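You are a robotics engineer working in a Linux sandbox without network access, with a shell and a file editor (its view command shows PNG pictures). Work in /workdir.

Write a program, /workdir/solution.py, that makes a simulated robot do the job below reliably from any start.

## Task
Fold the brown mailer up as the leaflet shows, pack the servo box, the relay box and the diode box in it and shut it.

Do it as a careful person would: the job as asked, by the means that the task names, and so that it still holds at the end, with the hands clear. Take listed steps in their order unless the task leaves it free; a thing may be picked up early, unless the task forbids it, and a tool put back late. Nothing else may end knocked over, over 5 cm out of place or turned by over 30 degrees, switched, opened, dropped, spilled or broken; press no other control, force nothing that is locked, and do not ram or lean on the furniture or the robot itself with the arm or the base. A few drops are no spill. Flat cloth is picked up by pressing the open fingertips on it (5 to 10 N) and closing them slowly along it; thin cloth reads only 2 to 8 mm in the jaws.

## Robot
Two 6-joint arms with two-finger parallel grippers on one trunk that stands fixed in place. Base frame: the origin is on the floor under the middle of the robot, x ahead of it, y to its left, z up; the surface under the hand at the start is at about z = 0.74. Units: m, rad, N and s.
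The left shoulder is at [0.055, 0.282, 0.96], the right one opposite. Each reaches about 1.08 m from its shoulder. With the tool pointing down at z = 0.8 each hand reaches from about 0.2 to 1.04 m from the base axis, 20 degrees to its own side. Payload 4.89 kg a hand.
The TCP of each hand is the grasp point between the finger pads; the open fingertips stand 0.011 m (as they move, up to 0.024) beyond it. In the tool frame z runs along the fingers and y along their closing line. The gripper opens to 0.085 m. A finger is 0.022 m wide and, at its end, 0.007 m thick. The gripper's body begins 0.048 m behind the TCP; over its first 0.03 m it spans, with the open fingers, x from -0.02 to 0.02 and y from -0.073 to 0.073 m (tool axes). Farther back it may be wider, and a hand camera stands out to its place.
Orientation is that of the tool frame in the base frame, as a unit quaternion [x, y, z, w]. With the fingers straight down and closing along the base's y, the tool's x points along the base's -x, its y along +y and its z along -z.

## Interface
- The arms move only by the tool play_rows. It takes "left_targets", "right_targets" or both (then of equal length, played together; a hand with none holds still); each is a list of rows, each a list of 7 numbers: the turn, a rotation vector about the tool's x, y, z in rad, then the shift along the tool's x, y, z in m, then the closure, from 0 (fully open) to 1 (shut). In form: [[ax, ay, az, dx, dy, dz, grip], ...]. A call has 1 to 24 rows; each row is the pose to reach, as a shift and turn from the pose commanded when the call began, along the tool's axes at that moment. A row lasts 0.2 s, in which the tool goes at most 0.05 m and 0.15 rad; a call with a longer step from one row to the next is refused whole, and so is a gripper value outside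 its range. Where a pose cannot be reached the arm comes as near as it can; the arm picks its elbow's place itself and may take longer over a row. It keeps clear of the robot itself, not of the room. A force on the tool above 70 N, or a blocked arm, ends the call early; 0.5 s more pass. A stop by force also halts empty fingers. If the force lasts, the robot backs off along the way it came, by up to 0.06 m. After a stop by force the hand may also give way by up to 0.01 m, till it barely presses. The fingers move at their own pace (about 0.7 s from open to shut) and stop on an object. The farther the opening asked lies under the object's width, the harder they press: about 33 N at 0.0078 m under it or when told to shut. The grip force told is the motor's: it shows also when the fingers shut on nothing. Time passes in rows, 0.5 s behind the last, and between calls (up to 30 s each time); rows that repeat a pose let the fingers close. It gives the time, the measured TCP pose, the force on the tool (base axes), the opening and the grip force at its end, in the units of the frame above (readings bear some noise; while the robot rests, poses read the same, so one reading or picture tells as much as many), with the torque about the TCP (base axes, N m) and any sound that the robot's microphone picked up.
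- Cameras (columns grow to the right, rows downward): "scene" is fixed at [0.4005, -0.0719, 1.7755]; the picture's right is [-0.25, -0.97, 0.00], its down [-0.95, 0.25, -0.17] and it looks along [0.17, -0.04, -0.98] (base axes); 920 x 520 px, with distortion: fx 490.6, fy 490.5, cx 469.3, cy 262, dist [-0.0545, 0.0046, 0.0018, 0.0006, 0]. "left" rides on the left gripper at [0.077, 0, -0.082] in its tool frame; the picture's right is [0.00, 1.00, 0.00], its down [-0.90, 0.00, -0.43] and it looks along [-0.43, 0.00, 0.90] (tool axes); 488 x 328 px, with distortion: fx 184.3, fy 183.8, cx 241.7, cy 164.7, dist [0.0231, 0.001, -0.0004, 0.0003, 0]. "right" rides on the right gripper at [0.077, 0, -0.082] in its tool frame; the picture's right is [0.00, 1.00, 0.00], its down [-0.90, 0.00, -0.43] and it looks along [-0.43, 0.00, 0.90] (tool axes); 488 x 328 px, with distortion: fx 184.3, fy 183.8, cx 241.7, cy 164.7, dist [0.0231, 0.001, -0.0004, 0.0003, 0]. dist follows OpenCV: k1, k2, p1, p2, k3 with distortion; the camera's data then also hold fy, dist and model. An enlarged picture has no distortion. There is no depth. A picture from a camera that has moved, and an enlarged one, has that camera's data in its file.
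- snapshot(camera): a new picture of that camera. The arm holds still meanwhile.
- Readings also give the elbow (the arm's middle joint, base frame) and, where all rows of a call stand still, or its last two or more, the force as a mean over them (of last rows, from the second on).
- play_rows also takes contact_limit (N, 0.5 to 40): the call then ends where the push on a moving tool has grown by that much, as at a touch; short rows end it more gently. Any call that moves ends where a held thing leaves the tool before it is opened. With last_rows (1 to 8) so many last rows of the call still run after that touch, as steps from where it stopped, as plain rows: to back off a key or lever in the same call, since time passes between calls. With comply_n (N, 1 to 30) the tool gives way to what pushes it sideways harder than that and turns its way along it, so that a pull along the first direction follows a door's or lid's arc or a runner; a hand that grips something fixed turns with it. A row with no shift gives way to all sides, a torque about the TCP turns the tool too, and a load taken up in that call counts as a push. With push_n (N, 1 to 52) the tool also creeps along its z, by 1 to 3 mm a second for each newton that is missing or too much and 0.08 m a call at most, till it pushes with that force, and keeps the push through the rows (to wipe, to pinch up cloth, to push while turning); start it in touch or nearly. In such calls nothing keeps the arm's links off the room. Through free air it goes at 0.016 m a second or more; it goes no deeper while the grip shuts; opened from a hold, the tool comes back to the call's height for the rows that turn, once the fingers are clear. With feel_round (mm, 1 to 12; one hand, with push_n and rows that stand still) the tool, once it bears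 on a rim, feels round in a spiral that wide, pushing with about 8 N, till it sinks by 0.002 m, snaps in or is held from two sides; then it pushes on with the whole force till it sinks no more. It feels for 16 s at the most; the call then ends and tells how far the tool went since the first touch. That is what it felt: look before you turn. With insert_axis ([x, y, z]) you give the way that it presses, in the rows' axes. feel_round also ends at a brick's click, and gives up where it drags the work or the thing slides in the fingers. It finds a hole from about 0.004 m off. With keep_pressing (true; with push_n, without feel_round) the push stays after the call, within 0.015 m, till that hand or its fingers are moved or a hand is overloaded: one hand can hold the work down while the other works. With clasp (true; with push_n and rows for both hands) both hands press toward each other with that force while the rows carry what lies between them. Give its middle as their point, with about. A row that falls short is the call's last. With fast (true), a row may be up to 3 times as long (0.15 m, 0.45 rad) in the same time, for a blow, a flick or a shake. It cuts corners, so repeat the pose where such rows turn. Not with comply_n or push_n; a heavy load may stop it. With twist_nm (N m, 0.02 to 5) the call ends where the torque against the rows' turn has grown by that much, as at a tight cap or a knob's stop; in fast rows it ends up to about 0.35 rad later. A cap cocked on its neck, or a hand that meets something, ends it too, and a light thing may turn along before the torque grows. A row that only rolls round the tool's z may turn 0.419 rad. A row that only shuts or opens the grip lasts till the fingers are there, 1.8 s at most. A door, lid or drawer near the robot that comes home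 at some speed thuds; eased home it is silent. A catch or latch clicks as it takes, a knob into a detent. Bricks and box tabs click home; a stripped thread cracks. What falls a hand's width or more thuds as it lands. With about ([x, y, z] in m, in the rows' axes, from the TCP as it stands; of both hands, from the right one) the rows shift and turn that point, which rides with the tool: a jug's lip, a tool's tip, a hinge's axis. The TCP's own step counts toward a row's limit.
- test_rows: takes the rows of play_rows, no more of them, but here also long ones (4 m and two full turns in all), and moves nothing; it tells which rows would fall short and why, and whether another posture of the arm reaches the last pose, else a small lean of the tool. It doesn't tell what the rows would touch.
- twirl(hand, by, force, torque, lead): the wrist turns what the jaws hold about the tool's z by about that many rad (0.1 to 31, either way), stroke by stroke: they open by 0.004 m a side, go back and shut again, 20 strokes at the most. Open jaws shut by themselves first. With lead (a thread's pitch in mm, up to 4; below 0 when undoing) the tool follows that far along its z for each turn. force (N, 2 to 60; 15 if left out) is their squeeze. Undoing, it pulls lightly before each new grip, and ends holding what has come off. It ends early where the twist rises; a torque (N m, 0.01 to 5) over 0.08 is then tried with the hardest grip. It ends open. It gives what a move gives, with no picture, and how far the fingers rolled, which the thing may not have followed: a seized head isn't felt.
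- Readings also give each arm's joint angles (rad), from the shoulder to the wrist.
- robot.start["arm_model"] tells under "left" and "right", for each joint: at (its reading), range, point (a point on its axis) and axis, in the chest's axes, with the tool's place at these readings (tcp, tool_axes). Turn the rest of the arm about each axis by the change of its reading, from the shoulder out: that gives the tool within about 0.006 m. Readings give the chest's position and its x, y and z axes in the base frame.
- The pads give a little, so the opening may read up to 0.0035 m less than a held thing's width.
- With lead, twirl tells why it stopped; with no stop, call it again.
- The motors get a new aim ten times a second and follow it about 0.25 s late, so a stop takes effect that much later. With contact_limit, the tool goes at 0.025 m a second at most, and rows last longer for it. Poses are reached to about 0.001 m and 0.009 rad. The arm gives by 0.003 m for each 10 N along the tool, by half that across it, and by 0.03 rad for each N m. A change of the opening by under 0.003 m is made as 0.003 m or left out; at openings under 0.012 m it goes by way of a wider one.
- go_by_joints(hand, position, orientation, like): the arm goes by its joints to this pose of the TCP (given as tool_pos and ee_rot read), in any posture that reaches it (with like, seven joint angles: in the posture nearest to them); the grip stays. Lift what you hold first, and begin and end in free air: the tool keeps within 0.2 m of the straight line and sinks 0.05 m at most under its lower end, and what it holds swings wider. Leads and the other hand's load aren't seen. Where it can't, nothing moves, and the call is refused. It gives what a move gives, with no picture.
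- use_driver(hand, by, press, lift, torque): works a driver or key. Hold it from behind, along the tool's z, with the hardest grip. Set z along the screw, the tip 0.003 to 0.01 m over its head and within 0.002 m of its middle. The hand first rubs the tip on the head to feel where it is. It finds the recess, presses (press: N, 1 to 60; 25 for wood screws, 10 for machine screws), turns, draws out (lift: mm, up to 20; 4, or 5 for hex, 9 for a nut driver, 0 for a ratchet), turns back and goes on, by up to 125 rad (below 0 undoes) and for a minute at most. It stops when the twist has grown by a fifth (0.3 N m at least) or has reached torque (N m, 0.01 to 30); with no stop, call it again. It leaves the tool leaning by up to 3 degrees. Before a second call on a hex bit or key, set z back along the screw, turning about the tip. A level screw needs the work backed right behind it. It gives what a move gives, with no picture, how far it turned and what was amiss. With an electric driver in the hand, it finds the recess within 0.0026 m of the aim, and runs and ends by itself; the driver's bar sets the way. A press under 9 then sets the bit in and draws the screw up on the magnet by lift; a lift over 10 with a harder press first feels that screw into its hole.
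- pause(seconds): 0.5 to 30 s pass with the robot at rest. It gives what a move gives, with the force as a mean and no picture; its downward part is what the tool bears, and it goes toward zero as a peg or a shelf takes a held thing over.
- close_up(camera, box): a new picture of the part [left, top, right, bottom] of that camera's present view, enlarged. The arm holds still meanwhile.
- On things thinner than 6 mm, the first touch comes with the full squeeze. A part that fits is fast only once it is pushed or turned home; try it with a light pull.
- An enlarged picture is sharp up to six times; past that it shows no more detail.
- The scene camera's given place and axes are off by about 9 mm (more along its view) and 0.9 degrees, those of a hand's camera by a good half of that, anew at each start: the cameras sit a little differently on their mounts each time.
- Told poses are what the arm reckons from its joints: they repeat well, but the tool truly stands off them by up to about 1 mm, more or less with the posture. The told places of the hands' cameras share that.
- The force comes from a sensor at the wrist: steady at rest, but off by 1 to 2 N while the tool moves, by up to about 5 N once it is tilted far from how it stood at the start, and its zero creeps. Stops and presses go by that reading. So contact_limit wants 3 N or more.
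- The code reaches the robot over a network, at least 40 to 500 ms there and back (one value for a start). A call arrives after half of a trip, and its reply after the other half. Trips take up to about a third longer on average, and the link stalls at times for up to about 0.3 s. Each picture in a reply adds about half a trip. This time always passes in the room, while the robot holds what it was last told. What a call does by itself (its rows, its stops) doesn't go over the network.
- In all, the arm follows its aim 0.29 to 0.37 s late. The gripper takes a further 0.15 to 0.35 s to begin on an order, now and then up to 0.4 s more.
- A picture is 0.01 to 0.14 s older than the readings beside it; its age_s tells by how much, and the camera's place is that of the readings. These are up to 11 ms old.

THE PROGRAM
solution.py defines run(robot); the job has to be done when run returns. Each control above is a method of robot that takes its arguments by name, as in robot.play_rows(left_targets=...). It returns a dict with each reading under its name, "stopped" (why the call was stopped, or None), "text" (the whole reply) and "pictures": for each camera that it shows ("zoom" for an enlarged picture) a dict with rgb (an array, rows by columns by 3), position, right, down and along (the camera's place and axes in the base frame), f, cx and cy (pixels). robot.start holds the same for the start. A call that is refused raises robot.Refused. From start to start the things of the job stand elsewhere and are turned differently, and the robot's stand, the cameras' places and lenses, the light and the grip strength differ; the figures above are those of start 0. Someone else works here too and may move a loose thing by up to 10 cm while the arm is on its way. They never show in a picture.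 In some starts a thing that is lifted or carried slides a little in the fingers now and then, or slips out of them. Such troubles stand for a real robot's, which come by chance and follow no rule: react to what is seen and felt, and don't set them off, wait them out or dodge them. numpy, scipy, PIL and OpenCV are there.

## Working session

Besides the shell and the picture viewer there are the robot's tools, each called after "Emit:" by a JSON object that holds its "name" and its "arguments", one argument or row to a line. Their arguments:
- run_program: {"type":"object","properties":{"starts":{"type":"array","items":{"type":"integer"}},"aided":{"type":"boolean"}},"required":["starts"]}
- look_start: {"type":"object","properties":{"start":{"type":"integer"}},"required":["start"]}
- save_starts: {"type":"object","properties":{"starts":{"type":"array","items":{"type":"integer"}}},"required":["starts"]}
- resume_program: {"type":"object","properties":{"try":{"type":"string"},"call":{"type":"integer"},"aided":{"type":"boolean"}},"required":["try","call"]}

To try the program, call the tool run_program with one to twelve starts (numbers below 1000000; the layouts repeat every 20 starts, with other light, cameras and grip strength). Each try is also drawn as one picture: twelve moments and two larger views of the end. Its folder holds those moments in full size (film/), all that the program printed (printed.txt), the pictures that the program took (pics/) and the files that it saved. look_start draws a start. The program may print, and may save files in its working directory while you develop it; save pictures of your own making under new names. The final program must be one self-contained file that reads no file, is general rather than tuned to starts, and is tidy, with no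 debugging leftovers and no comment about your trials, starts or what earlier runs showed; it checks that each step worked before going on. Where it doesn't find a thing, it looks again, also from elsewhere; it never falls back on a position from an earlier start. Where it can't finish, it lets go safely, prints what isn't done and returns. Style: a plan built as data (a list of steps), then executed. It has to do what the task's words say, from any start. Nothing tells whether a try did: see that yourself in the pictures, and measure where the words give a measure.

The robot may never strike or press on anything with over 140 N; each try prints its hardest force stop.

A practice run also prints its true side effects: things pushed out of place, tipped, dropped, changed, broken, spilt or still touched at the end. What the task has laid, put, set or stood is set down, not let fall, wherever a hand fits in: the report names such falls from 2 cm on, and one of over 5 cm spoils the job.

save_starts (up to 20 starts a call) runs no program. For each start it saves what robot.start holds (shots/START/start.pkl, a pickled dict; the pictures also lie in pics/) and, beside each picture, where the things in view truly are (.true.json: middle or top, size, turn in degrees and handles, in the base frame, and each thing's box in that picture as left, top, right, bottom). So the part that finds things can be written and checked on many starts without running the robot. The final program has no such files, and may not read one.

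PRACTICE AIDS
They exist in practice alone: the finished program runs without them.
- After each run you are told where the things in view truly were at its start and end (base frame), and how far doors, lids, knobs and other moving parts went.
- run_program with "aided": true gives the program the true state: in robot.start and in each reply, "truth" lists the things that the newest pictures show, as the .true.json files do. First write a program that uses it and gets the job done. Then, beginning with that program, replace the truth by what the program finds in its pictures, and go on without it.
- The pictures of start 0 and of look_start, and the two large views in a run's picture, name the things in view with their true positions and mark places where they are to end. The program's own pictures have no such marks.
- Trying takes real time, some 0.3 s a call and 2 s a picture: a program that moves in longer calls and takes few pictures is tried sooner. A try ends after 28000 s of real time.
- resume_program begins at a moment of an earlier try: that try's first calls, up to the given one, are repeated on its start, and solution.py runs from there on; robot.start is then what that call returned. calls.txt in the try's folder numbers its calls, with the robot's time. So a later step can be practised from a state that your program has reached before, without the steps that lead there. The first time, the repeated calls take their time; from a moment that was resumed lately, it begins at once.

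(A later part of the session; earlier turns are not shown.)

```bash
cd /workdir && ls && ls src dev runs | head -120 && wc -l src/*.py
```

```text
__pycache__
dev
pics
runs
shots
solution.py
src
start0
v
dev:
build.py
chk.py
e1.py
e2.py
e3.py
e4.py
e5.py
e6.py
e7.py
e8.py
ed.py
fake.py
geo.py
lib.py
lib_old.py
load.py
mk.sh
model.py
mont.py
off.py
s1.py
s2.py
s3.py
s4.py
s5.py
shim.py
t1.py
x1.py

runs:
002_start13
003_start8
004_start3
005_start3
006_start3
007_start3
008_start3
009_start3
010_start3
011_start3
012_start3
013_start2
014_start0
014_start16
014_start2
015_start16
016_start16
017_start16
018_start16
019_start16
020_start16
021_start16
022_start16
023_start16
024_start16
025_start16
026_start16
027_start16
028_start16
029_start16
030_start16
031_start16
032_start16
033_start16
034_start0
034_start12
034_start16
035_start0
036_start0
036_start12
036_start16

src:
a_base.py
b_model.py
c_eyes.py
d_job.py
e_folds.py
f_plan.py
  181 src/a_base.py
   63 src/b_model.py
  256 src/c_eyes.py
  340 src/d_job.py
  292 src/e_folds.py
  107 src/f_plan.py
 1239 total
```

```bash
cd /workdir && cat src/a_base.py src/b_model.py
```

```text
"""Fold a roll-end mailer, pack three small boxes in it and shut it.

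Lengths are in mm and angles in degrees. The mailer's frame lies on the table under the middle
of its floor: x runs to its right side, y toward its lid, z up. Folded card springs back, so
each crease is folded well past the angle at which it is to rest. One hand works while the
other holds the mailer down.
"""
import re
from collections import namedtuple
from contextlib import suppress
from functools import partial
from itertools import product

import cv2
import numpy as np
from scipy import ndimage
from scipy.spatial.distance import cdist
from scipy.spatial.transform import Rotation

X, Y, Z = np.eye(3)
HANDS = ('left', 'right')
SIDE = {'left': -1, 'right': 1}
OTHER = {'left': 'right', 'right': 'left'}
TABLE = 740.0
OPEN = 85.0
PAD_WIDTH, PAD_THICKNESS = 22.0, 7.0


class Trouble(Exception):
    """A step did not go as it should."""


# ---------------------------------------------------------------- geometry

def vec(*values):
    return np.array(values, float)


def sin(angle):
    return np.sin(np.radians(angle))


def cos(angle):
    return np.cos(np.radians(angle))


def wrap(angle, period=360):
    return (angle + period / 2) % period - period / 2


def unit(v):
    return v / np.linalg.norm(v)


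def turn(axis, angle):
    return cv2.Rodrigues(unit(axis) * np.radians(angle))[0]


def tool_axes(along, camera):
    """The tool's axes with the fingers pointing `along` and its camera toward `camera`."""
    z = unit(along)
    x = unit(camera - z * (camera @ z))
    return np.c_[x, np.cross(z, x), z]


def leaning(x=0, y=0, camera=(0, -1)):
    """Fingers down, the hand's body leaning by these angles toward x and y."""
    return tool_axes(-vec(sin(x) / cos(x), sin(y) / cos(y), 1), vec(*camera, 0))


def tip_length(opening):
    """How far the fingertips stand beyond the TCP."""
    return np.sqrt(57.2 ** 2 - (opening / 2 - 6.2) ** 2) - 32.9


class Pose(namedtuple('Pose', 'tcp axes opening')):
    @classmethod
    def of_tip(cls, tip, axes, opening=0.0):
        return cls(tip - axes[:, 2] * tip_length(opening), axes, opening)

    @property
    def tip(self):
        return self.tcp + self.axes[:, 2] * tip_length(min(self.opening, OPEN))

    def shifted(self, shift):
        return self._replace(tcp=self.tcp + shift)

    def raised(self, height):
        return self.shifted(Z * height)

    def opened(self, opening):
        return self._replace(opening=opening)

    def turn_to(self, goal):
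        return Rotation.from_matrix(self.axes.T @ goal.axes).as_rotvec()

    def toward(self, goal, part):
        return Pose(self.tcp + (goal.tcp - self.tcp) * part,
                    self.axes @ cv2.Rodrigues(self.turn_to(goal) * part)[0],
                    self.opening + (goal.opening - self.opening) * part)


DOWN = leaning(camera=(-1, 0))


# ---------------------------------------------------------------- arms

class Arms:
    """Plays paths of base-frame poses and keeps track of what is commanded and measured."""

    ROWS, TURN = 24, 0.145

    def __init__(self, robot):
        self.robot = robot
        self.measured, self.force = {}, {}
        self.clicks = 0
        self.read(robot.start)
        self.aim = {hand: pose.opened(min(pose.opening, OPEN)) for hand, pose in self.measured.items()}

    def read(self, reply):
        for hand in HANDS:
            self.measured[hand] = Pose(np.array(reply[hand + '_tool_pos']) * 1000,
                                       Rotation.from_quat(reply[hand + '_ee_rot']).as_matrix(),
                                       reply[hand + '_gripper_width'] * 1000)
            self.force[hand] = np.array(reply[hand + '_ft_force'])
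        self.clicks += sum(line.count('click') for line in reply['text'].splitlines() if 'heard' in line)

    def resync(self, hand):
        self.aim[hand] = self.measured[hand].opened(self.aim[hand].opening)

    def rows_through(self, paths, step):
        """Cut the paths into rows of at most `step`; each row holds a pose for each hand."""
        rows, here = [], {hand: self.aim[hand] for hand in paths}
        for goals in zip(*paths.values()):
            goals = dict(zip(paths, goals))
            count = max(int(np.ceil(max(1, np.linalg.norm(goal.tcp - here[hand].tcp) / step,
                                        np.linalg.norm(here[hand].turn_to(goal)) / self.TURN)))
                        for hand, goal in goals.items())
            rows += [{hand: here[hand].toward(goals[hand], (i + 1) / count) for hand in paths}
                     for i in range(count)]
            here = goals
        return rows

    def target(self, hand, pose):
        aim = self.aim[hand]
        shift = aim.axes.T @ (pose.tcp - aim.tcp) / 1000
        return [float(v) for v in (*aim.turn_to(pose), *shift, np.clip(1 - pose.opening / OPEN, 0, 1))]

    def move(self, paths, step=45, free=False, carrying=False, **options):
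        """Follow a list of poses with each given hand; `free` says that they end in free air.

        Returns whether the move ended at a touch that `contact_limit` asked for.
        """
        rows, restarts = self.rows_through(paths, step), 0
        while rows:
            played, rows = rows[:self.ROWS], rows[self.ROWS:]
            targets = {hand + '_targets': [self.target(hand, row[hand]) for row in played] for hand in paths}
            reply = self.robot.play_rows(**targets, **options)
            self.read(reply)
            self.aim.update(played[-1])
            short = re.search(r'out of reach.*?row (\d+)', reply['text'])
            stopped = reply['stopped'] or short and short[0]
            if not stopped:
                continue
            for hand in paths:
                self.resync(hand)
            let_go = 'left the tool' in stopped
            if 'contact_limit' in options and not (let_go or short):
                return True
            restarts += 1
            if restarts > 4 or not (short or let_go and not carrying):
                raise Trouble(stopped)
            rest = played[int(re.search(r'row (\d+)', stopped)[1]) - let_go:] + rows
            rows = self.rows_through({hand: [row[hand] for row in rest] for hand in paths}, step)
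        for hand, path in paths.items():
            if free or 'push_n' in options:
                self.resync(hand)
            miss = np.linalg.norm(self.measured[hand].tcp - path[-1].tcp)
            if miss > 30:
                raise Trouble(f'the {hand} arm fell {miss:.0f} mm short')
        return False


# ---------------------------------------------------------------- the mailer

CARD = 2.8
WALL_TOP = 61.2
LID_HINGE = vec(0, 55, 59.4)
LID_DEPTH = 104.6
Panel = namedtuple('Panel', 'parent hinge axis outline')


def make_panels():
    """The panels of the flat blank, parents first."""
    def panel(parent, hinge, outward, outline):
        outline = np.array([(x, y, CARD / 2) for x, y in outline], float)
        return Panel(parent, vec(*hinge, CARD / 2), np.cross(vec(*outward, 0), Z), outline)

    def symmetric(half):
        return half + [(-x, y) for x, y in reversed(half)]

    panels = {
        'floor': panel(None, (0, 0), (0, 1), symmetric([(88, -54), (88, 54)])),
        'front wall': panel('floor', (0, -54), (0, -1),
                            symmetric([(4, -102), (10, -111.3), (85, -111.3), (85, -54)])),
        'back wall': panel('floor', (0, 54), (0, 1), symmetric([(85, 54), (85, 112)])),
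        'lid': panel('back wall', (0, 112), (0, 1), symmetric([(77, 112), (77, 216.6)])),
        'tuck flap': panel('lid', (0, 216.6), (0, 1),
                           symmetric([(72.5, 216.6), (72.5, 250), (66, 262), (52, 267.8)])),
    }
    ear = [(85, 57), (134.5, 57), (134.5, 95.5), (110, 109.7), (85, 110.6)]
    for hand, s in SIDE.items():
        for name, parent, hinge, outline in (
                ('front ear', 'front wall', 85, [(x, -y) for x, y in ear]),
                ('back ear', 'back wall', 85, ear),
                ('outer wall', 'floor', 88, [(88, -55.5), (146.4, -55.5), (146.4, 55.5), (88, 55.5)]),
                ('wall top', hand + ' outer wall', 146.4, [(146.4, -52), (153.3, -52), (153.3, 52), (146.4, 52)]),
                ('inner wall', hand + ' wall top', 153.3, [(153.3, -51), (209.3, -48), (209.3, 48), (153.3, 51)]),
                ('wing', 'lid', 77, [(77, 114), (85, 114.5), (100, 124), (115, 142), (126, 160), (126, 194),
                                     (77, 210)])):
            panels[f'{hand} {name}'] = panel(parent, (s * hinge, 0), (s, 0), [(s * x, y) for x, y in outline])
    return panels


PANELS = make_panels()
STATE = ('x', 'y', 'yaw', *list(PANELS)[1:])


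def placements(state):
    """For each panel, the turn and shift that take it from the flat blank to the base frame."""
    placed = {'floor': (turn(Z, state['yaw']), vec(state['x'], state['y'], TABLE))}
    for name, panel in list(PANELS.items())[1:]:
        axes, shift = placed[panel.parent]
        fold = turn(panel.axis, state[name])
        placed[name] = axes @ fold, shift + axes @ (panel.hinge - fold @ panel.hinge)
    return placed


def outlines(state):
    return [PANELS[name].outline @ axes.T + shift for name, (axes, shift) in placements(state).items()]


def flat_blank(x, y, yaw):
    return {**dict.fromkeys(STATE, 0.0), 'x': x, 'y': y, 'yaw': yaw}
```

```bash
cd /workdir && cat src/c_eyes.py
```

```text
# ---------------------------------------------------------------- pictures

CARD_COLOUR = (32, 10, 0.18)     # hue, its range, least saturation
BOX_COLOURS = {'servo box': (229, 12, 0.25), 'relay box': (-2, 15, 0.3), 'diode box': (49, 10, 0.3)}
BOX_SIZES = ((36, 62, 21), (21, 62, 36), (21, 36, 62))     # lying flat, on a side, on an end
CELL = 4.0
GRID = np.stack([*np.mgrid[80:1160:CELL, -800:660:CELL], np.full((270, 365), TABLE)], -1)
Box = namedtuple('Box', 'x y yaw size fit')


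class View:
    """One picture with its camera; `mount` is the camera's turn (rad) and shift from its told place."""

    def __init__(self, camera, picture, mount):
        self.camera, self.mount = camera, mount
        self.place = np.array(picture['position']) * 1000
        self.axes = np.c_[picture['right'], picture['down'], picture['along']]
        self.focal = vec(picture['f'], picture.get('fy', picture['f']))
        self.centre = vec(picture['cx'], picture['cy'])
        self.distortion = picture.get('dist', np.zeros(5))
        rgb = picture['rgb'].astype(np.float32)
        grey = self.grey_of(rgb)
        self.rgb = cv2.GaussianBlur(rgb, (0, 0), 0.7) / grey
        self.hue, self.saturation, _ = cv2.split(cv2.cvtColor(self.rgb, cv2.COLOR_RGB2HSV))
        self.brightness = self.rgb.mean(2)
        self.card = self.coloured(*CARD_COLOUR) - 1.0 * ((self.saturation < 0.16) & (self.brightness > 0.35))

    @staticmethod
    def grey_of(rgb):
        """The colour of the grey table, as this camera shows it."""
        pixels = rgb[::4, ::4].reshape(-1, 3) + 1
        pixels = pixels[pixels.mean(1) > 0.7 * np.median(pixels)]
        tint = pixels / pixels.mean(1, keepdims=True)
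        grey = np.ones(3)
        for width in (0.2, 0.1, 0.05):
            near = np.abs(tint - grey).max(1) < width
            if near.any():
                grey, colour = np.median(tint[near], 0), np.median(pixels[near], 0)
        return (grey * colour.mean()).astype(np.float32)

    def coloured(self, hue, hue_range, saturation):
        return (abs(wrap(self.hue - hue)) < hue_range) & (self.saturation > saturation) & (self.brightness > 0.1)

    def covered(self, polygons):
        """The pixels that these base-frame polygons cover."""
        mask = np.zeros(self.hue.shape, np.uint8)
        for polygon in polygons:
            cv2.fillPoly(mask, [np.round(self.project(polygon) * 16).astype(np.int32)], 1, shift=4)
        return mask

    def on_plane(self, pixel, height):
        ray = self.axes @ vec(*(pixel - self.centre) / self.focal, 1)
        return self.place + ray * (height - self.place[2]) / min(ray[2], -0.01)

    def project(self, points, mount=None):
        mount = self.mount if mount is None else mount
        local = ((points - self.place) @ self.axes - mount[3:]) @ cv2.Rodrigues(mount[:3])[0]
        depth = np.maximum(local[..., 2], 0.25 * np.linalg.norm(local[..., :2], axis=-1) + 1)
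        x, y = local[..., 0] / depth, local[..., 1] / depth
        k1, k2, p1, p2, k3 = self.distortion
        r2 = np.minimum(x * x + y * y, 3)
        scale = 1 + r2 * (k1 + r2 * (k2 + r2 * k3))
        return np.stack([x * scale + 2 * p1 * x * y + p2 * (r2 + 2 * x * x),
                         y * scale + p1 * (r2 + 2 * y * y) + 2 * p2 * x * y], -1) * self.focal + self.centre


def sample(image, pixels):
    return cv2.remap(image.astype(np.float32), pixels.astype(np.float32), None, cv2.INTER_LINEAR)


def climb(score, start, steps, halvings):
    """Pattern search for the highest score; returns the place and the score."""
    place, best = np.array(start, float), score(start)
    moves = np.diag(steps).astype(float)
    for _ in range(halvings + 1):
        better = True
        while better:
            better = False
            for move in (*moves, *-moves):
                value = score(place + move)
                if value > best:
                    place, best, better = place + move, value, True
        moves /= 2
    return place, best


# ---------------------------------------------------------------- finding the mailer

def agreement(views, state):
    """Card pixels less table pixels under the mailer's silhouette."""
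    polygons = outlines(state)
    return sum(cv2.mean(view.card, mask)[0] * cv2.countNonZero(mask)
               for view in views for mask in [view.covered(polygons)])


def footprint(state):
    """The cells of the table's grid that the mailer covers."""
    mask = np.zeros(GRID.shape[:2], np.uint8)
    for polygon in outlines(state):
        cv2.fillPoly(mask, [np.round((polygon - GRID[0, 0])[:, 1::-1] / CELL).astype(np.int32)], 1)
    return mask


def blank_stencil(yaw):
    """The flat blank's footprint, with the middle of its floor at the stencil's middle."""
    return footprint(flat_blank(*GRID[75, 75, :2], yaw))[:151, :151]


def search_blank(views):
    """Search the whole table for the flat blank; returns its state and how well it fits."""
    seen = np.array([sample(view.card, view.project(GRID)) for view in views])
    card = (seen.sum(0) / np.maximum(abs(seen).sum(0), 1)).astype(np.float32)
    best = None, -1
    for yaw in range(0, 360, 5):
        stencil = blank_stencil(yaw).astype(np.float32)
        rim = cv2.dilate(stencil, np.ones((11, 11))) - stencil
        match = cv2.filter2D(card, -1, stencil / stencil.sum() - rim / rim.sum(), borderType=cv2.BORDER_CONSTANT)
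        cell = np.unravel_index(match.argmax(), match.shape)
        if match[cell] / 2 > best[1]:
            best = flat_blank(*GRID[cell][:2], wrap(yaw)), match[cell] / 2
    return best


def make_edge_points():
    """Points along each panel's outline, each with two neighbours: along the edge and on the card's face."""
    points = {}
    for name, panel in PANELS.items():
        triples = []
        for a, b in zip(panel.outline, np.roll(panel.outline, -1, 0)):
            count = int(np.linalg.norm(b - a) / 5)
            for i in range(count):
                point = a + (b - a) * (i + 0.5) / count
                triples.append([point, point + unit(b - a), point + Z * CARD / 2])
        points[name] = np.array(triples)
    return points


EDGE_POINTS = make_edge_points()


def edge_points(state):
    return np.vstack([EDGE_POINTS[name] @ axes.T + shift for name, (axes, shift) in placements(state).items()])


def match_edges(view, state, reach):
    """Find the silhouette near the model's: the points used, their outward normals and where the edge lies."""
    point, ahead, face = view.project(edge_points(state)).swapaxes(0, 1)
    normal = (ahead - point)[:, ::-1] * (1, -1)
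    normal /= np.linalg.norm(normal, axis=1, keepdims=True) + 1e-9

    def across(image, offsets):
        return sample(image, point[:, None] + normal[:, None] * np.reshape(offsets, (-1, 1)))

    before, after = across(view.covered(outlines(state)), (-3, 3)).T
    normal *= np.where(after > before, -1, 1)[:, None]
    thickness = abs(((face - point) * normal).sum(1))
    point = point + normal * thickness[:, None]
    offsets = np.arange(-reach - 3, reach + 4)
    step = ndimage.correlate1d(across(view.card, offsets), vec(1, 1, 1, 0, -1, -1, -1) / 3)[:, 3:-3]
    best = (step - 0.03 * abs(offsets[3:-3])).argmax(1)
    point = point + normal * (best - reach)[:, None]
    warmth = across(view.rgb[..., 0] - view.rgb[..., 2], np.arange(-3, 4))
    inside, outside = warmth[:, :1], warmth[:, -1:]
    shift = np.clip((warmth - outside) / np.maximum(inside - outside, 0.02), 0, 1).sum(1) - 3.5
    used = (abs(before - after) > 0.9) & (step.max(1) > 1.4)
    return used, normal[used], (point + normal * (shift - thickness)[:, None])[used]


def fit_edges(views, state, spread, cameras=()):
    """Refine the entries of the state named in `spread`, and the mounts of `cameras`, on the silhouette.

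    `spread` gives each entry's expected error. Returns the new state and how many edge points fit.
    """
    names = list(spread)
    mounts = {view.camera: view.mount for view in views}
    start = np.concatenate([[state[name] for name in names], np.zeros(6 * len(cameras) + 1)])
    prior = np.concatenate([list(spread.values()), np.tile([0.015] * 3 + [8] * 3, len(cameras)), [0.5]])
    values = np.concatenate([start[:len(names)], *(mounts[camera] for camera in cameras), [0]])

    def unpack(values):
        moved = dict(zip(cameras, values[len(names):-1].reshape(-1, 6)))
        return {**state, **dict(zip(names, values))}, {**mounts, **moved}

    def residuals(values):
        trial, trial_mounts = unpack(values)
        points = edge_points(trial)[:, 0]
        return np.concatenate([((view.project(points[used], trial_mounts[view.camera]) - seen) * normal).sum(1)
                               + values[-1] for view, (used, normal, seen) in zip(views, matches)])

    for reach in (10, 10, 6, 4, 3):
        matches = [match_edges(view, unpack(values)[0], reach) for view in views]
        error = residuals(values)
        slope = np.array([residuals(values + move) - error for move in np.diag(prior) / 100]).T * 100
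        move = np.zeros(len(values))
        for _ in range(4):
            weight = 0.3 / (1 + ((error + slope @ move) * 4 / reach) ** 2)
            move = -np.linalg.solve(slope.T * weight @ slope + np.eye(len(values)),
                                    slope.T @ (weight * error) + (values - start) / prior)
        values += move * prior
        for camera in cameras:
            mounts[camera][:] = unpack(values)[1][camera]
    return unpack(values)[0], int((abs(residuals(values)) < 1.5).sum())


def track(views, state, creases):
    """The mailer's state in these views, where only the named creases may have changed by much."""
    for name in creases:
        state = max(({**state, name: angle} for angle in range(-40, 125, 5)), key=lambda trial: agreement(views, trial))
    return fit_edges(views, state, {**dict.fromkeys(STATE, 3), 'x': 8, 'y': 8, 'yaw': 2})[0]


# ---------------------------------------------------------------- finding boxes and free table

def box_corners(x, y, yaw, size, base=TABLE):
    corners = np.array([(a, b, c) for a in (-0.5, 0.5) for b in (-0.5, 0.5) for c in (0, 1)]) * size
    return corners @ turn(Z, yaw).T + (x, y, base)


def find_boxes(view, name, near, radius):
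    """The things of this box's colour and shape within `radius` of `near`."""
    mask = cv2.morphologyEx(view.coloured(*BOX_COLOURS[name]).astype(np.uint8), cv2.MORPH_CLOSE, np.ones((3, 3)))
    mask = cv2.morphologyEx(mask, cv2.MORPH_OPEN, np.ones((2, 2)), anchor=(0, 0))
    found = []
    for contour in cv2.findContours(mask, cv2.RETR_EXTERNAL, cv2.CHAIN_APPROX_SIMPLE)[0]:
        hull = cv2.convexHull(contour).astype(np.float32)
        place = view.on_plane(hull.mean((0, 1)), TABLE + 15)[:2]
        if cv2.contourArea(hull) < 80 or np.linalg.norm(place - near) > radius:
            continue
        fits = []
        for size in BOX_SIZES:
            def overlap(where):
                model = cv2.convexHull(view.project(box_corners(*where, size)).astype(np.float32))
                shared = cv2.intersectConvexConvex(model, hull)[0]
                return shared / (cv2.contourArea(model) + cv2.contourArea(hull) - shared)

            start = max(((*place, yaw) for yaw in range(0, 180, 15)), key=overlap)
            where, fit = climb(overlap, start, (8, 8, 8), 4)
            fits.append(Box(*where, size, fit - 0.04 * BOX_SIZES.index(size)))
        found.append(max(fits, key=lambda box: box.fit))
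    return [box for box in found if box.fit > 0.75]


def free_table(views, state, boxes):
    """The cells of the grid that are bare table, or hold only the mailer or one of the boxes."""
    own = ndimage.binary_dilation(footprint(state), iterations=5)
    for box in boxes:
        own |= np.hypot(GRID[..., 0] - box.x, GRID[..., 1] - box.y) < 60
    free = own.copy()
    for view in views:
        shade = np.log(cv2.GaussianBlur(view.brightness, (0, 0), 1.2) + 0.05)
        plain = (np.hypot(*np.gradient(shade)) < 0.025) & (view.saturation < 0.2) & (view.brightness > 0.4)
        plain = ndimage.binary_opening((sample(plain, view.project(GRID)) > 0.9) | own, np.ones((5, 5)))
        free |= ndimage.binary_propagation(footprint(state) > 0, mask=plain)
    return ndimage.binary_fill_holes(free)
```

```bash
cd /workdir && cat src/d_job.py
```

```text
# ---------------------------------------------------------------- the job

CAMERAS = ('scene', *HANDS)
Hold = namedtuple('Hold', 'tip lean camera opening force')
HOLDS = {     # for the right hand, just above the card; mirrored for the left
    'floor': Hold((-15, 25, 12), (35, 15), (0, -1), 0, 25),
    'back wall': Hold((5, 82, 11.5), (35, 10), (0, -1), 0, 20),
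    'side flap': Hold((145, 0, 11.3), (30, 0), (1, 0), OPEN, 25),
    'side wall': Hold((93, -18, 64), (32, 0), (1, 0), 44, 30),
}


class Job:
    """The robot, and what is known of the table, the mailer and the boxes."""

    def __init__(self, robot):
        self.robot, self.arms = robot, Arms(robot)
        self.mounts = {camera: np.zeros(6) for camera in CAMERAS}
        self.state = self.room = self.work_place = None
        self.boxes, self.holds = {}, {}

    @property
    def axes(self):
        return turn(Z, self.state['yaw'])

    @property
    def origin(self):
        return vec(self.state['x'], self.state['y'], TABLE)

    def at(self, tip, axes, opening=0.0):
        """The pose with the fingertips at this place, given in the mailer's frame."""
        return Pose.of_tip(self.origin + self.axes @ tip, self.axes @ axes, opening)

    def touching(self, point, side, axes):
        """The pose in which the shut fingertips touch `point` from `side`."""
        toward = np.clip(side @ axes[:, :2] / 0.2, -1, 1)
        return self.at(point + axes[:, :2] @ (toward * (PAD_WIDTH / 2, PAD_THICKNESS)), axes)

    def tip(self, hand):
        return (self.arms.measured[hand].tip - self.origin) @ self.axes

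    def force(self, hand):
        return self.arms.force[hand] @ self.axes

    def point(self, panel, x, y):
        """Where this point of the flat blank is now, in the mailer's frame."""
        axes, shift = placements(self.state)[panel]
        return (axes @ vec(x, y, CARD / 2) + shift - self.origin) @ self.axes

    def go(self, hand, path, **options):
        return self.arms.move({hand: path}, **options)

    def back_out(self, hand, height=60):
        self.go(hand, [self.arms.aim[hand].raised(height)], free=True)

    def stand_by(self, hand):
        """Bring the hand to where its camera sees the mailer between the open fingers."""
        s = SIDE[hand]
        self.go(hand, [self.at((165 * s, -50, 170), leaning(20 * s, 0, (s, -1)), OPEN)], free=True)

    def hold(self, hand, where):
        """Press the mailer down with this hand, unless it does so already."""
        s, hold = SIDE[hand], HOLDS[where]
        if self.holds.get(hand) == where and self.force(hand)[2] > hold.force / 2:
            return False
        self.release(hand)
        mirror = vec(s, 1, 1)
        axes = leaning(*hold.lean * mirror[:2], hold.camera * mirror[:2])
        self.go(hand, [self.at((hold.tip + lift) * mirror, axes, hold.opening)
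                       for lift in (vec(25, 0, 60), vec(0, 0, 0))], free=True)
        self.holds[hand] = where
        self.go(hand, [self.arms.aim[hand]] * 4, push_n=hold.force, keep_pressing=True,
                insert_axis=(-Z @ self.arms.aim[hand].axes).tolist())
        if self.force(hand)[2] < hold.force / 2 or abs(self.tip(hand)[2] - hold.tip[2] + 4) > 7:
            self.release(hand)
            raise Trouble(f'the {hand} hand did not find the {where}')
        return True

    def release(self, hand):
        if self.holds.pop(hand, None):
            self.back_out(hand)

    def view(self, camera):
        return View(camera, self.robot.snapshot(camera=camera)['pictures'][camera], self.mounts[camera])

    def views(self):
        return [self.view(camera) for camera in CAMERAS]

    def look(self, creases=()):
        """Find the mailer's place anew, and the angles at which these creases now rest."""
        self.state = track(self.views(), self.state, creases)


# ---------------------------------------------------------------- making room

LOOKOUTS = ((400, 300, 1050), (600, 250, 1050), (400, 500, 1100))
WORK_YAW = -90
BLANK_MIDDLE = vec(0, 55, 0)
NOTCH, NOTCH_MOUTH = vec(117.5, 122.3, 0), vec(136, 128, 0)


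def look_out(job, place=LOOKOUTS[0]):
    """Raise both hands over the table and take a picture with each camera."""
    paths = {}
    for hand, aim in job.arms.aim.items():
        paths[hand] = [aim.raised(max(TABLE + 130 - aim.tcp[2], 0)), Pose(place * vec(1, -SIDE[hand], 1), DOWN, OPEN)]
    job.arms.move(paths, free=True)
    return job.views()


def find_blank(job):
    for place in LOOKOUTS:
        views = look_out(job, place)
        state, fit = search_blank(views)
        if fit > 0.55:
            job.state, edges = fit_edges(views[1:], state, {'x': 20, 'y': 20, 'yaw': 5})
            if edges > 100:
                return views
    raise Trouble('the flat mailer is not to be seen')


def find_box(job, name, views):
    """Note where the box lies; the hands' cameras count before the scene's."""
    found = [(box.fit - 0.1 * (view.camera == 'scene'), box) for view in views
             for box in find_boxes(view, name, job.origin[:2], 700)]
    if found:
        job.boxes[name] = max(found)[1]
    return bool(found)


def room_at(job, points):
    """How far the free table reaches round each point."""
    cells = (np.reshape(points, (-1, np.shape(points)[-1]))[:, :2] - GRID[0, 0, :2]) / CELL
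    return ndimage.map_coordinates(job.room, cells.T, order=1)


def survey(job):
    """Find the things, and choose where to fold: lid away from the robot, with free table all round."""
    views = find_blank(job)
    missing = [name for name in BOX_COLOURS if not find_box(job, name, views)]
    for place in LOOKOUTS[1:]:
        if missing:
            more = look_out(job, place)
            missing = [name for name in missing if not find_box(job, name, more)]
    if missing:
        raise Trouble(f'the {missing[0]} is not to be seen')
    job.room = ndimage.distance_transform_edt(free_table(views, job.state, job.boxes.values())) * CELL
    outline = edge_points(flat_blank(0, 0, WORK_YAW))[::4, 0, :2]
    job.work_place = max((vec(x, y) for x in range(380, 560, 5) for y in range(-140, 80, 10)),
                         key=lambda place: min(room_at(job, outline + place).min(), 45)
                         - 0.15 * np.linalg.norm((place - (450, 0)) * (1, 0.5)))


def at_work_place(job):
    return bool(np.linalg.norm(job.origin[:2] - job.work_place) < 20 and abs(wrap(job.state['yaw'] - WORK_YAW)) < 5)


def slide_blank(job):
    """Steer the flat blank toward the work place with a fingertip in each notch between ear and wing."""
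    askew = wrap(job.state['yaw'] - WORK_YAW)
    swapped = abs(askew) > 92
    swing = (85 * np.sign(askew) if swapped else 0) - askew
    start = job.origin + job.axes @ BLANK_MIDDLE
    goal = vec(*job.work_place, TABLE) + turn(Z, WORK_YAW) @ BLANK_MIDDLE
    height = dict.fromkeys(HANDS, 0.0)

    def steer(stations, **options):
        """Each station gives the right-hand notch's point, its lift, the blank's middle and how far it has swung."""
        paths = {hand: [] for hand in HANDS}
        for hand, (point, lift, middle, angle) in product(HANDS, stations):
            arm = point * (-SIDE[hand] if swapped else SIDE[hand], 1, 1) - BLANK_MIDDLE
            tip = middle + turn(Z, job.state['yaw'] + angle) @ arm + Z * (height[hand] + lift)
            paths[hand].append(Pose.of_tip(tip, DOWN))
        job.arms.move(paths, **options)

    steer([(NOTCH_MOUTH, 120, start, 0), (NOTCH_MOUTH, 8, start, 0)], free=True)
    steer([(NOTCH_MOUTH, -2, start, 0)], step=4)
    table = {hand: job.tip(hand)[2] for hand in HANDS}
    if max(table.values()) > 1.7:
        raise Trouble('a finger came down on the card')
    steer([(NOTCH_MOUTH, 1, start, 0), (NOTCH, 1, start, 0)], step=6)
    stations = [(middle, 0) for middle in np.linspace(start, goal, int(np.linalg.norm(goal - start) / 100) + 2)[1:]]
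    stations += [(goal, angle) for angle in np.linspace(0, swing + 2 * np.sign(swing), int(abs(swing) / 10) + 2)[1:]]
    for first in range(0, len(stations), 3):
        for hand in HANDS:
            height[hand] += table[hand] + 1.1 - job.tip(hand)[2]
        steer([(NOTCH, 1, *station) for station in stations[first:first + 3]], step=10)
    steer([(NOTCH_MOUTH, 8, *stations[-1]), (NOTCH_MOUTH, 60, *stations[-1])], step=15, free=True)


def calibrate(job):
    """Learn how the cameras sit on their mounts, from several views of the flat blank."""
    views = []
    for tip, lean, camera in (((150, 40, 220), 10, (0, -1)), ((140, 70, 120), 20, (1, 0)),
                              ((165, -50, 170), 20, (1, -1))):
        job.arms.move({hand: [job.at(tip * vec(s, 1, 1), leaning(lean * s, 0, camera * vec(s, 1)), OPEN)]
                       for hand, s in SIDE.items()}, free=True)
        views += [job.view(hand) for hand in HANDS]
    views.append(job.view('scene'))
    job.state, edges = fit_edges(views, job.state, {'x': 20, 'y': 20, 'yaw': 5}, CAMERAS)
    if edges < 500:
        raise Trouble('the mailer does not match its pictures')


# ---------------------------------------------------------------- handling the boxes

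SHOULDERS = {'left': vec(55, 282), 'right': vec(55, -282)}
REACH = 370, 800
GRIP_HEIGHT = 8
Slot = namedtuple('Slot', 'x y grip_offset')
SLOTS = {'servo box': Slot(-47, 13.5, 0), 'relay box': Slot(47, 13.5, 0), 'diode box': Slot(0, -6, 24)}


def grip_pose(box, offset=0):
    """Across the box's width, `offset` from its middle toward the hand's camera."""
    axes = turn(Z, wrap(box.yaw - 90, 180)) @ DOWN
    return Pose.of_tip(vec(box.x, box.y, TABLE + GRIP_HEIGHT) + axes[:, 0] * offset, axes, box.size[0])


def hover(job, name, height):
    """Look at the box from `height` above its top, and from farther off if it isn't there; returns the hand used."""
    box = job.boxes[name]
    place = vec(box.x, box.y)
    hand = 'right' if job.holds or np.linalg.norm(place - SHOULDERS['right']) < REACH[1] else 'left'
    aside = Pose(vec(380, 520 * SIDE[hand], 1050), DOWN, OPEN)
    if not job.holds and np.linalg.norm(job.arms.aim[OTHER[hand]].tcp - aside.tcp) > 20:
        job.go(OTHER[hand], [job.arms.aim[OTHER[hand]].raised(50), aside], free=True)
    job.go(hand, [grip_pose(box).raised(box.size[2] + height).opened(OPEN)], free=True)
    if see_box(job, hand, name):
        return hand
    for shift in ((-40, 0), (-100, -80), (-100, 80)):
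        job.go(hand, [job.arms.aim[hand].raised(50), Pose(vec(*place + shift, TABLE + 290), DOWN, OPEN)], free=True)
        if find_box(job, name, [job.view('scene'), job.view(hand)]):
            return hand
    raise Trouble(f'the {name} is not to be seen')


def see_box(job, hand, name):
    found = find_boxes(job.view(hand), name, job.boxes[name][:2], 200)
    if found:
        job.boxes[name] = max(found, key=lambda box: box.fit)
    return bool(found)


def pick_up(job, name, offset=0):
    """Close in on the box, looking on the way, and grip it; returns the hand and the pose of its grip."""
    near = False
    for _ in range(8):
        expected = job.boxes[name]
        hand = hover(job, name, 20 if near else 90)
        box = job.boxes[name]
        stayed = np.hypot(box.x - expected.x, box.y - expected.y) < (8 if near else 40)
        if near and stayed:
            break
        near = stayed
    else:
        raise Trouble(f'the {name} keeps moving')
    width = box.size[0]
    grip = grip_pose(box, offset).opened(width + 24)
    job.go(hand, [grip.raised(box.size[2])])
    if job.go(hand, [grip], contact_limit=10):
        raise Trouble(f'the fingers came down on the {name}')
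    grip = grip.opened(width - 8)
    job.go(hand, [grip])
    if abs(job.arms.measured[hand].opening - width) > 5:
        raise Trouble(f'the fingers missed the {name}')
    return hand, grip


def carry(job, hand, name, path):
    """Carry the box along the path and set it down gently at its end."""
    end, box = path[-1], job.boxes[name]
    try:
        job.go(hand, [*path[:-1], end.raised(10)], step=30, carrying=True)
        if job.arms.measured[hand].opening < end.opening + 2:
            raise Trouble(f'the {name} slipped out of the fingers')
        job.go(hand, [end.raised(-1.5)], carrying=True, contact_limit=6)
    finally:
        x, y, _ = job.arms.measured[hand].tcp
        job.boxes[name] = box._replace(x=x, y=y, yaw=90)
    job.go(hand, [job.arms.aim[hand].opened(box.size[0] + 7)])


def clearance(job, name, places):
    """How clear each place is of the mailer, where it lies and where it will be folded, and of the other boxes."""
    places = np.atleast_2d(places)
    near = [cdist(places, edge_points(job.state)[::3, 0, :2]).min(1) - 75, job.work_place[1] - 340 - places[:, 1]]
    near += [cdist(places, [box[:2]])[:, 0] - 95 for other, box in job.boxes.items() if other != name]
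    return np.min(near, 0)


def set_aside(job, name):
    """Set the box down on free table to the right of the work place, or as near to there as the hand reaches."""
    hand, grip = pick_up(job, name)
    places = GRID[::2, ::2, :2].reshape(-1, 2)
    reach = cdist(places, [SHOULDERS[hand], SHOULDERS['right']])
    places = places[(reach.min(1) > REACH[0]) & (reach.max(1) < REACH[1])]
    merit = (5 * np.minimum(room_at(job, places), 60) + 5 * np.minimum(clearance(job, name, places), 15)
             - np.linalg.norm(places - job.work_place - (20, -380), axis=1))
    end = Pose(vec(*places[merit.argmax()], grip.tcp[2]), DOWN, grip.opening)
    carry(job, hand, name, [grip.raised(32), end.raised(32), end])
    job.back_out(hand)


def is_aside(job, name):
    hover(job, name, 90)
    return bool(clearance(job, name, job.boxes[name][:2]) > -20)


def pack(job, name):
    """Set the box down in the tray, then nudge it to its side: the hand is too wide to get there."""
    slot, hand, axes = SLOTS[name], 'right', leaning()
    _, grip = pick_up(job, name, slot.grip_offset)
    width, _, height = job.boxes[name].size
    entry, y = np.clip(slot.x, -19, 26), slot.y - slot.grip_offset

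    def over(x, y, z):
        return job.at((x, y, z + GRIP_HEIGHT), axes, width).opened(grip.opening)

    above, ahead = WALL_TOP + 12, min(y, 0)
    carry(job, hand, name, [grip.raised(32), over(190, ahead, 32), over(150, ahead, above), over(entry, ahead, above),
                            over(entry, y, 30), over(entry, y, CARD)])
    job.back_out(hand, height + 5)
    if slot.x:
        s, reach, low = np.sign(slot.x), width / 2 + 14.5, CARD + height - 10
        start, end = entry - s * (reach + 4), slot.x - s * reach
        job.go(hand, [job.at((start, y, low + 20), axes)] * 3, step=15)
        job.go(hand, [job.at((start, y, low), axes)], contact_limit=8)
        job.go(hand, [job.at((end, y, low), axes), job.at((end - 3 * s, y, low), axes)], step=8)
    job.go(hand, [job.at((0, -15, 60), axes, job.arms.aim[hand].opening), job.at((0, -15, 100), axes, 40)], free=True)


def is_packed(job, name):
    job.go('right', [job.at((10, -15, 120), leaning(), OPEN)], free=True)
    inside = [box for box in find_boxes(job.view('right'), name, job.origin[:2], 90)
              if (abs((vec(box.x, box.y, TABLE) - job.origin) @ job.axes) < (62, 35, 1)).all()]
    job.stand_by('right')
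    return bool(inside)
```

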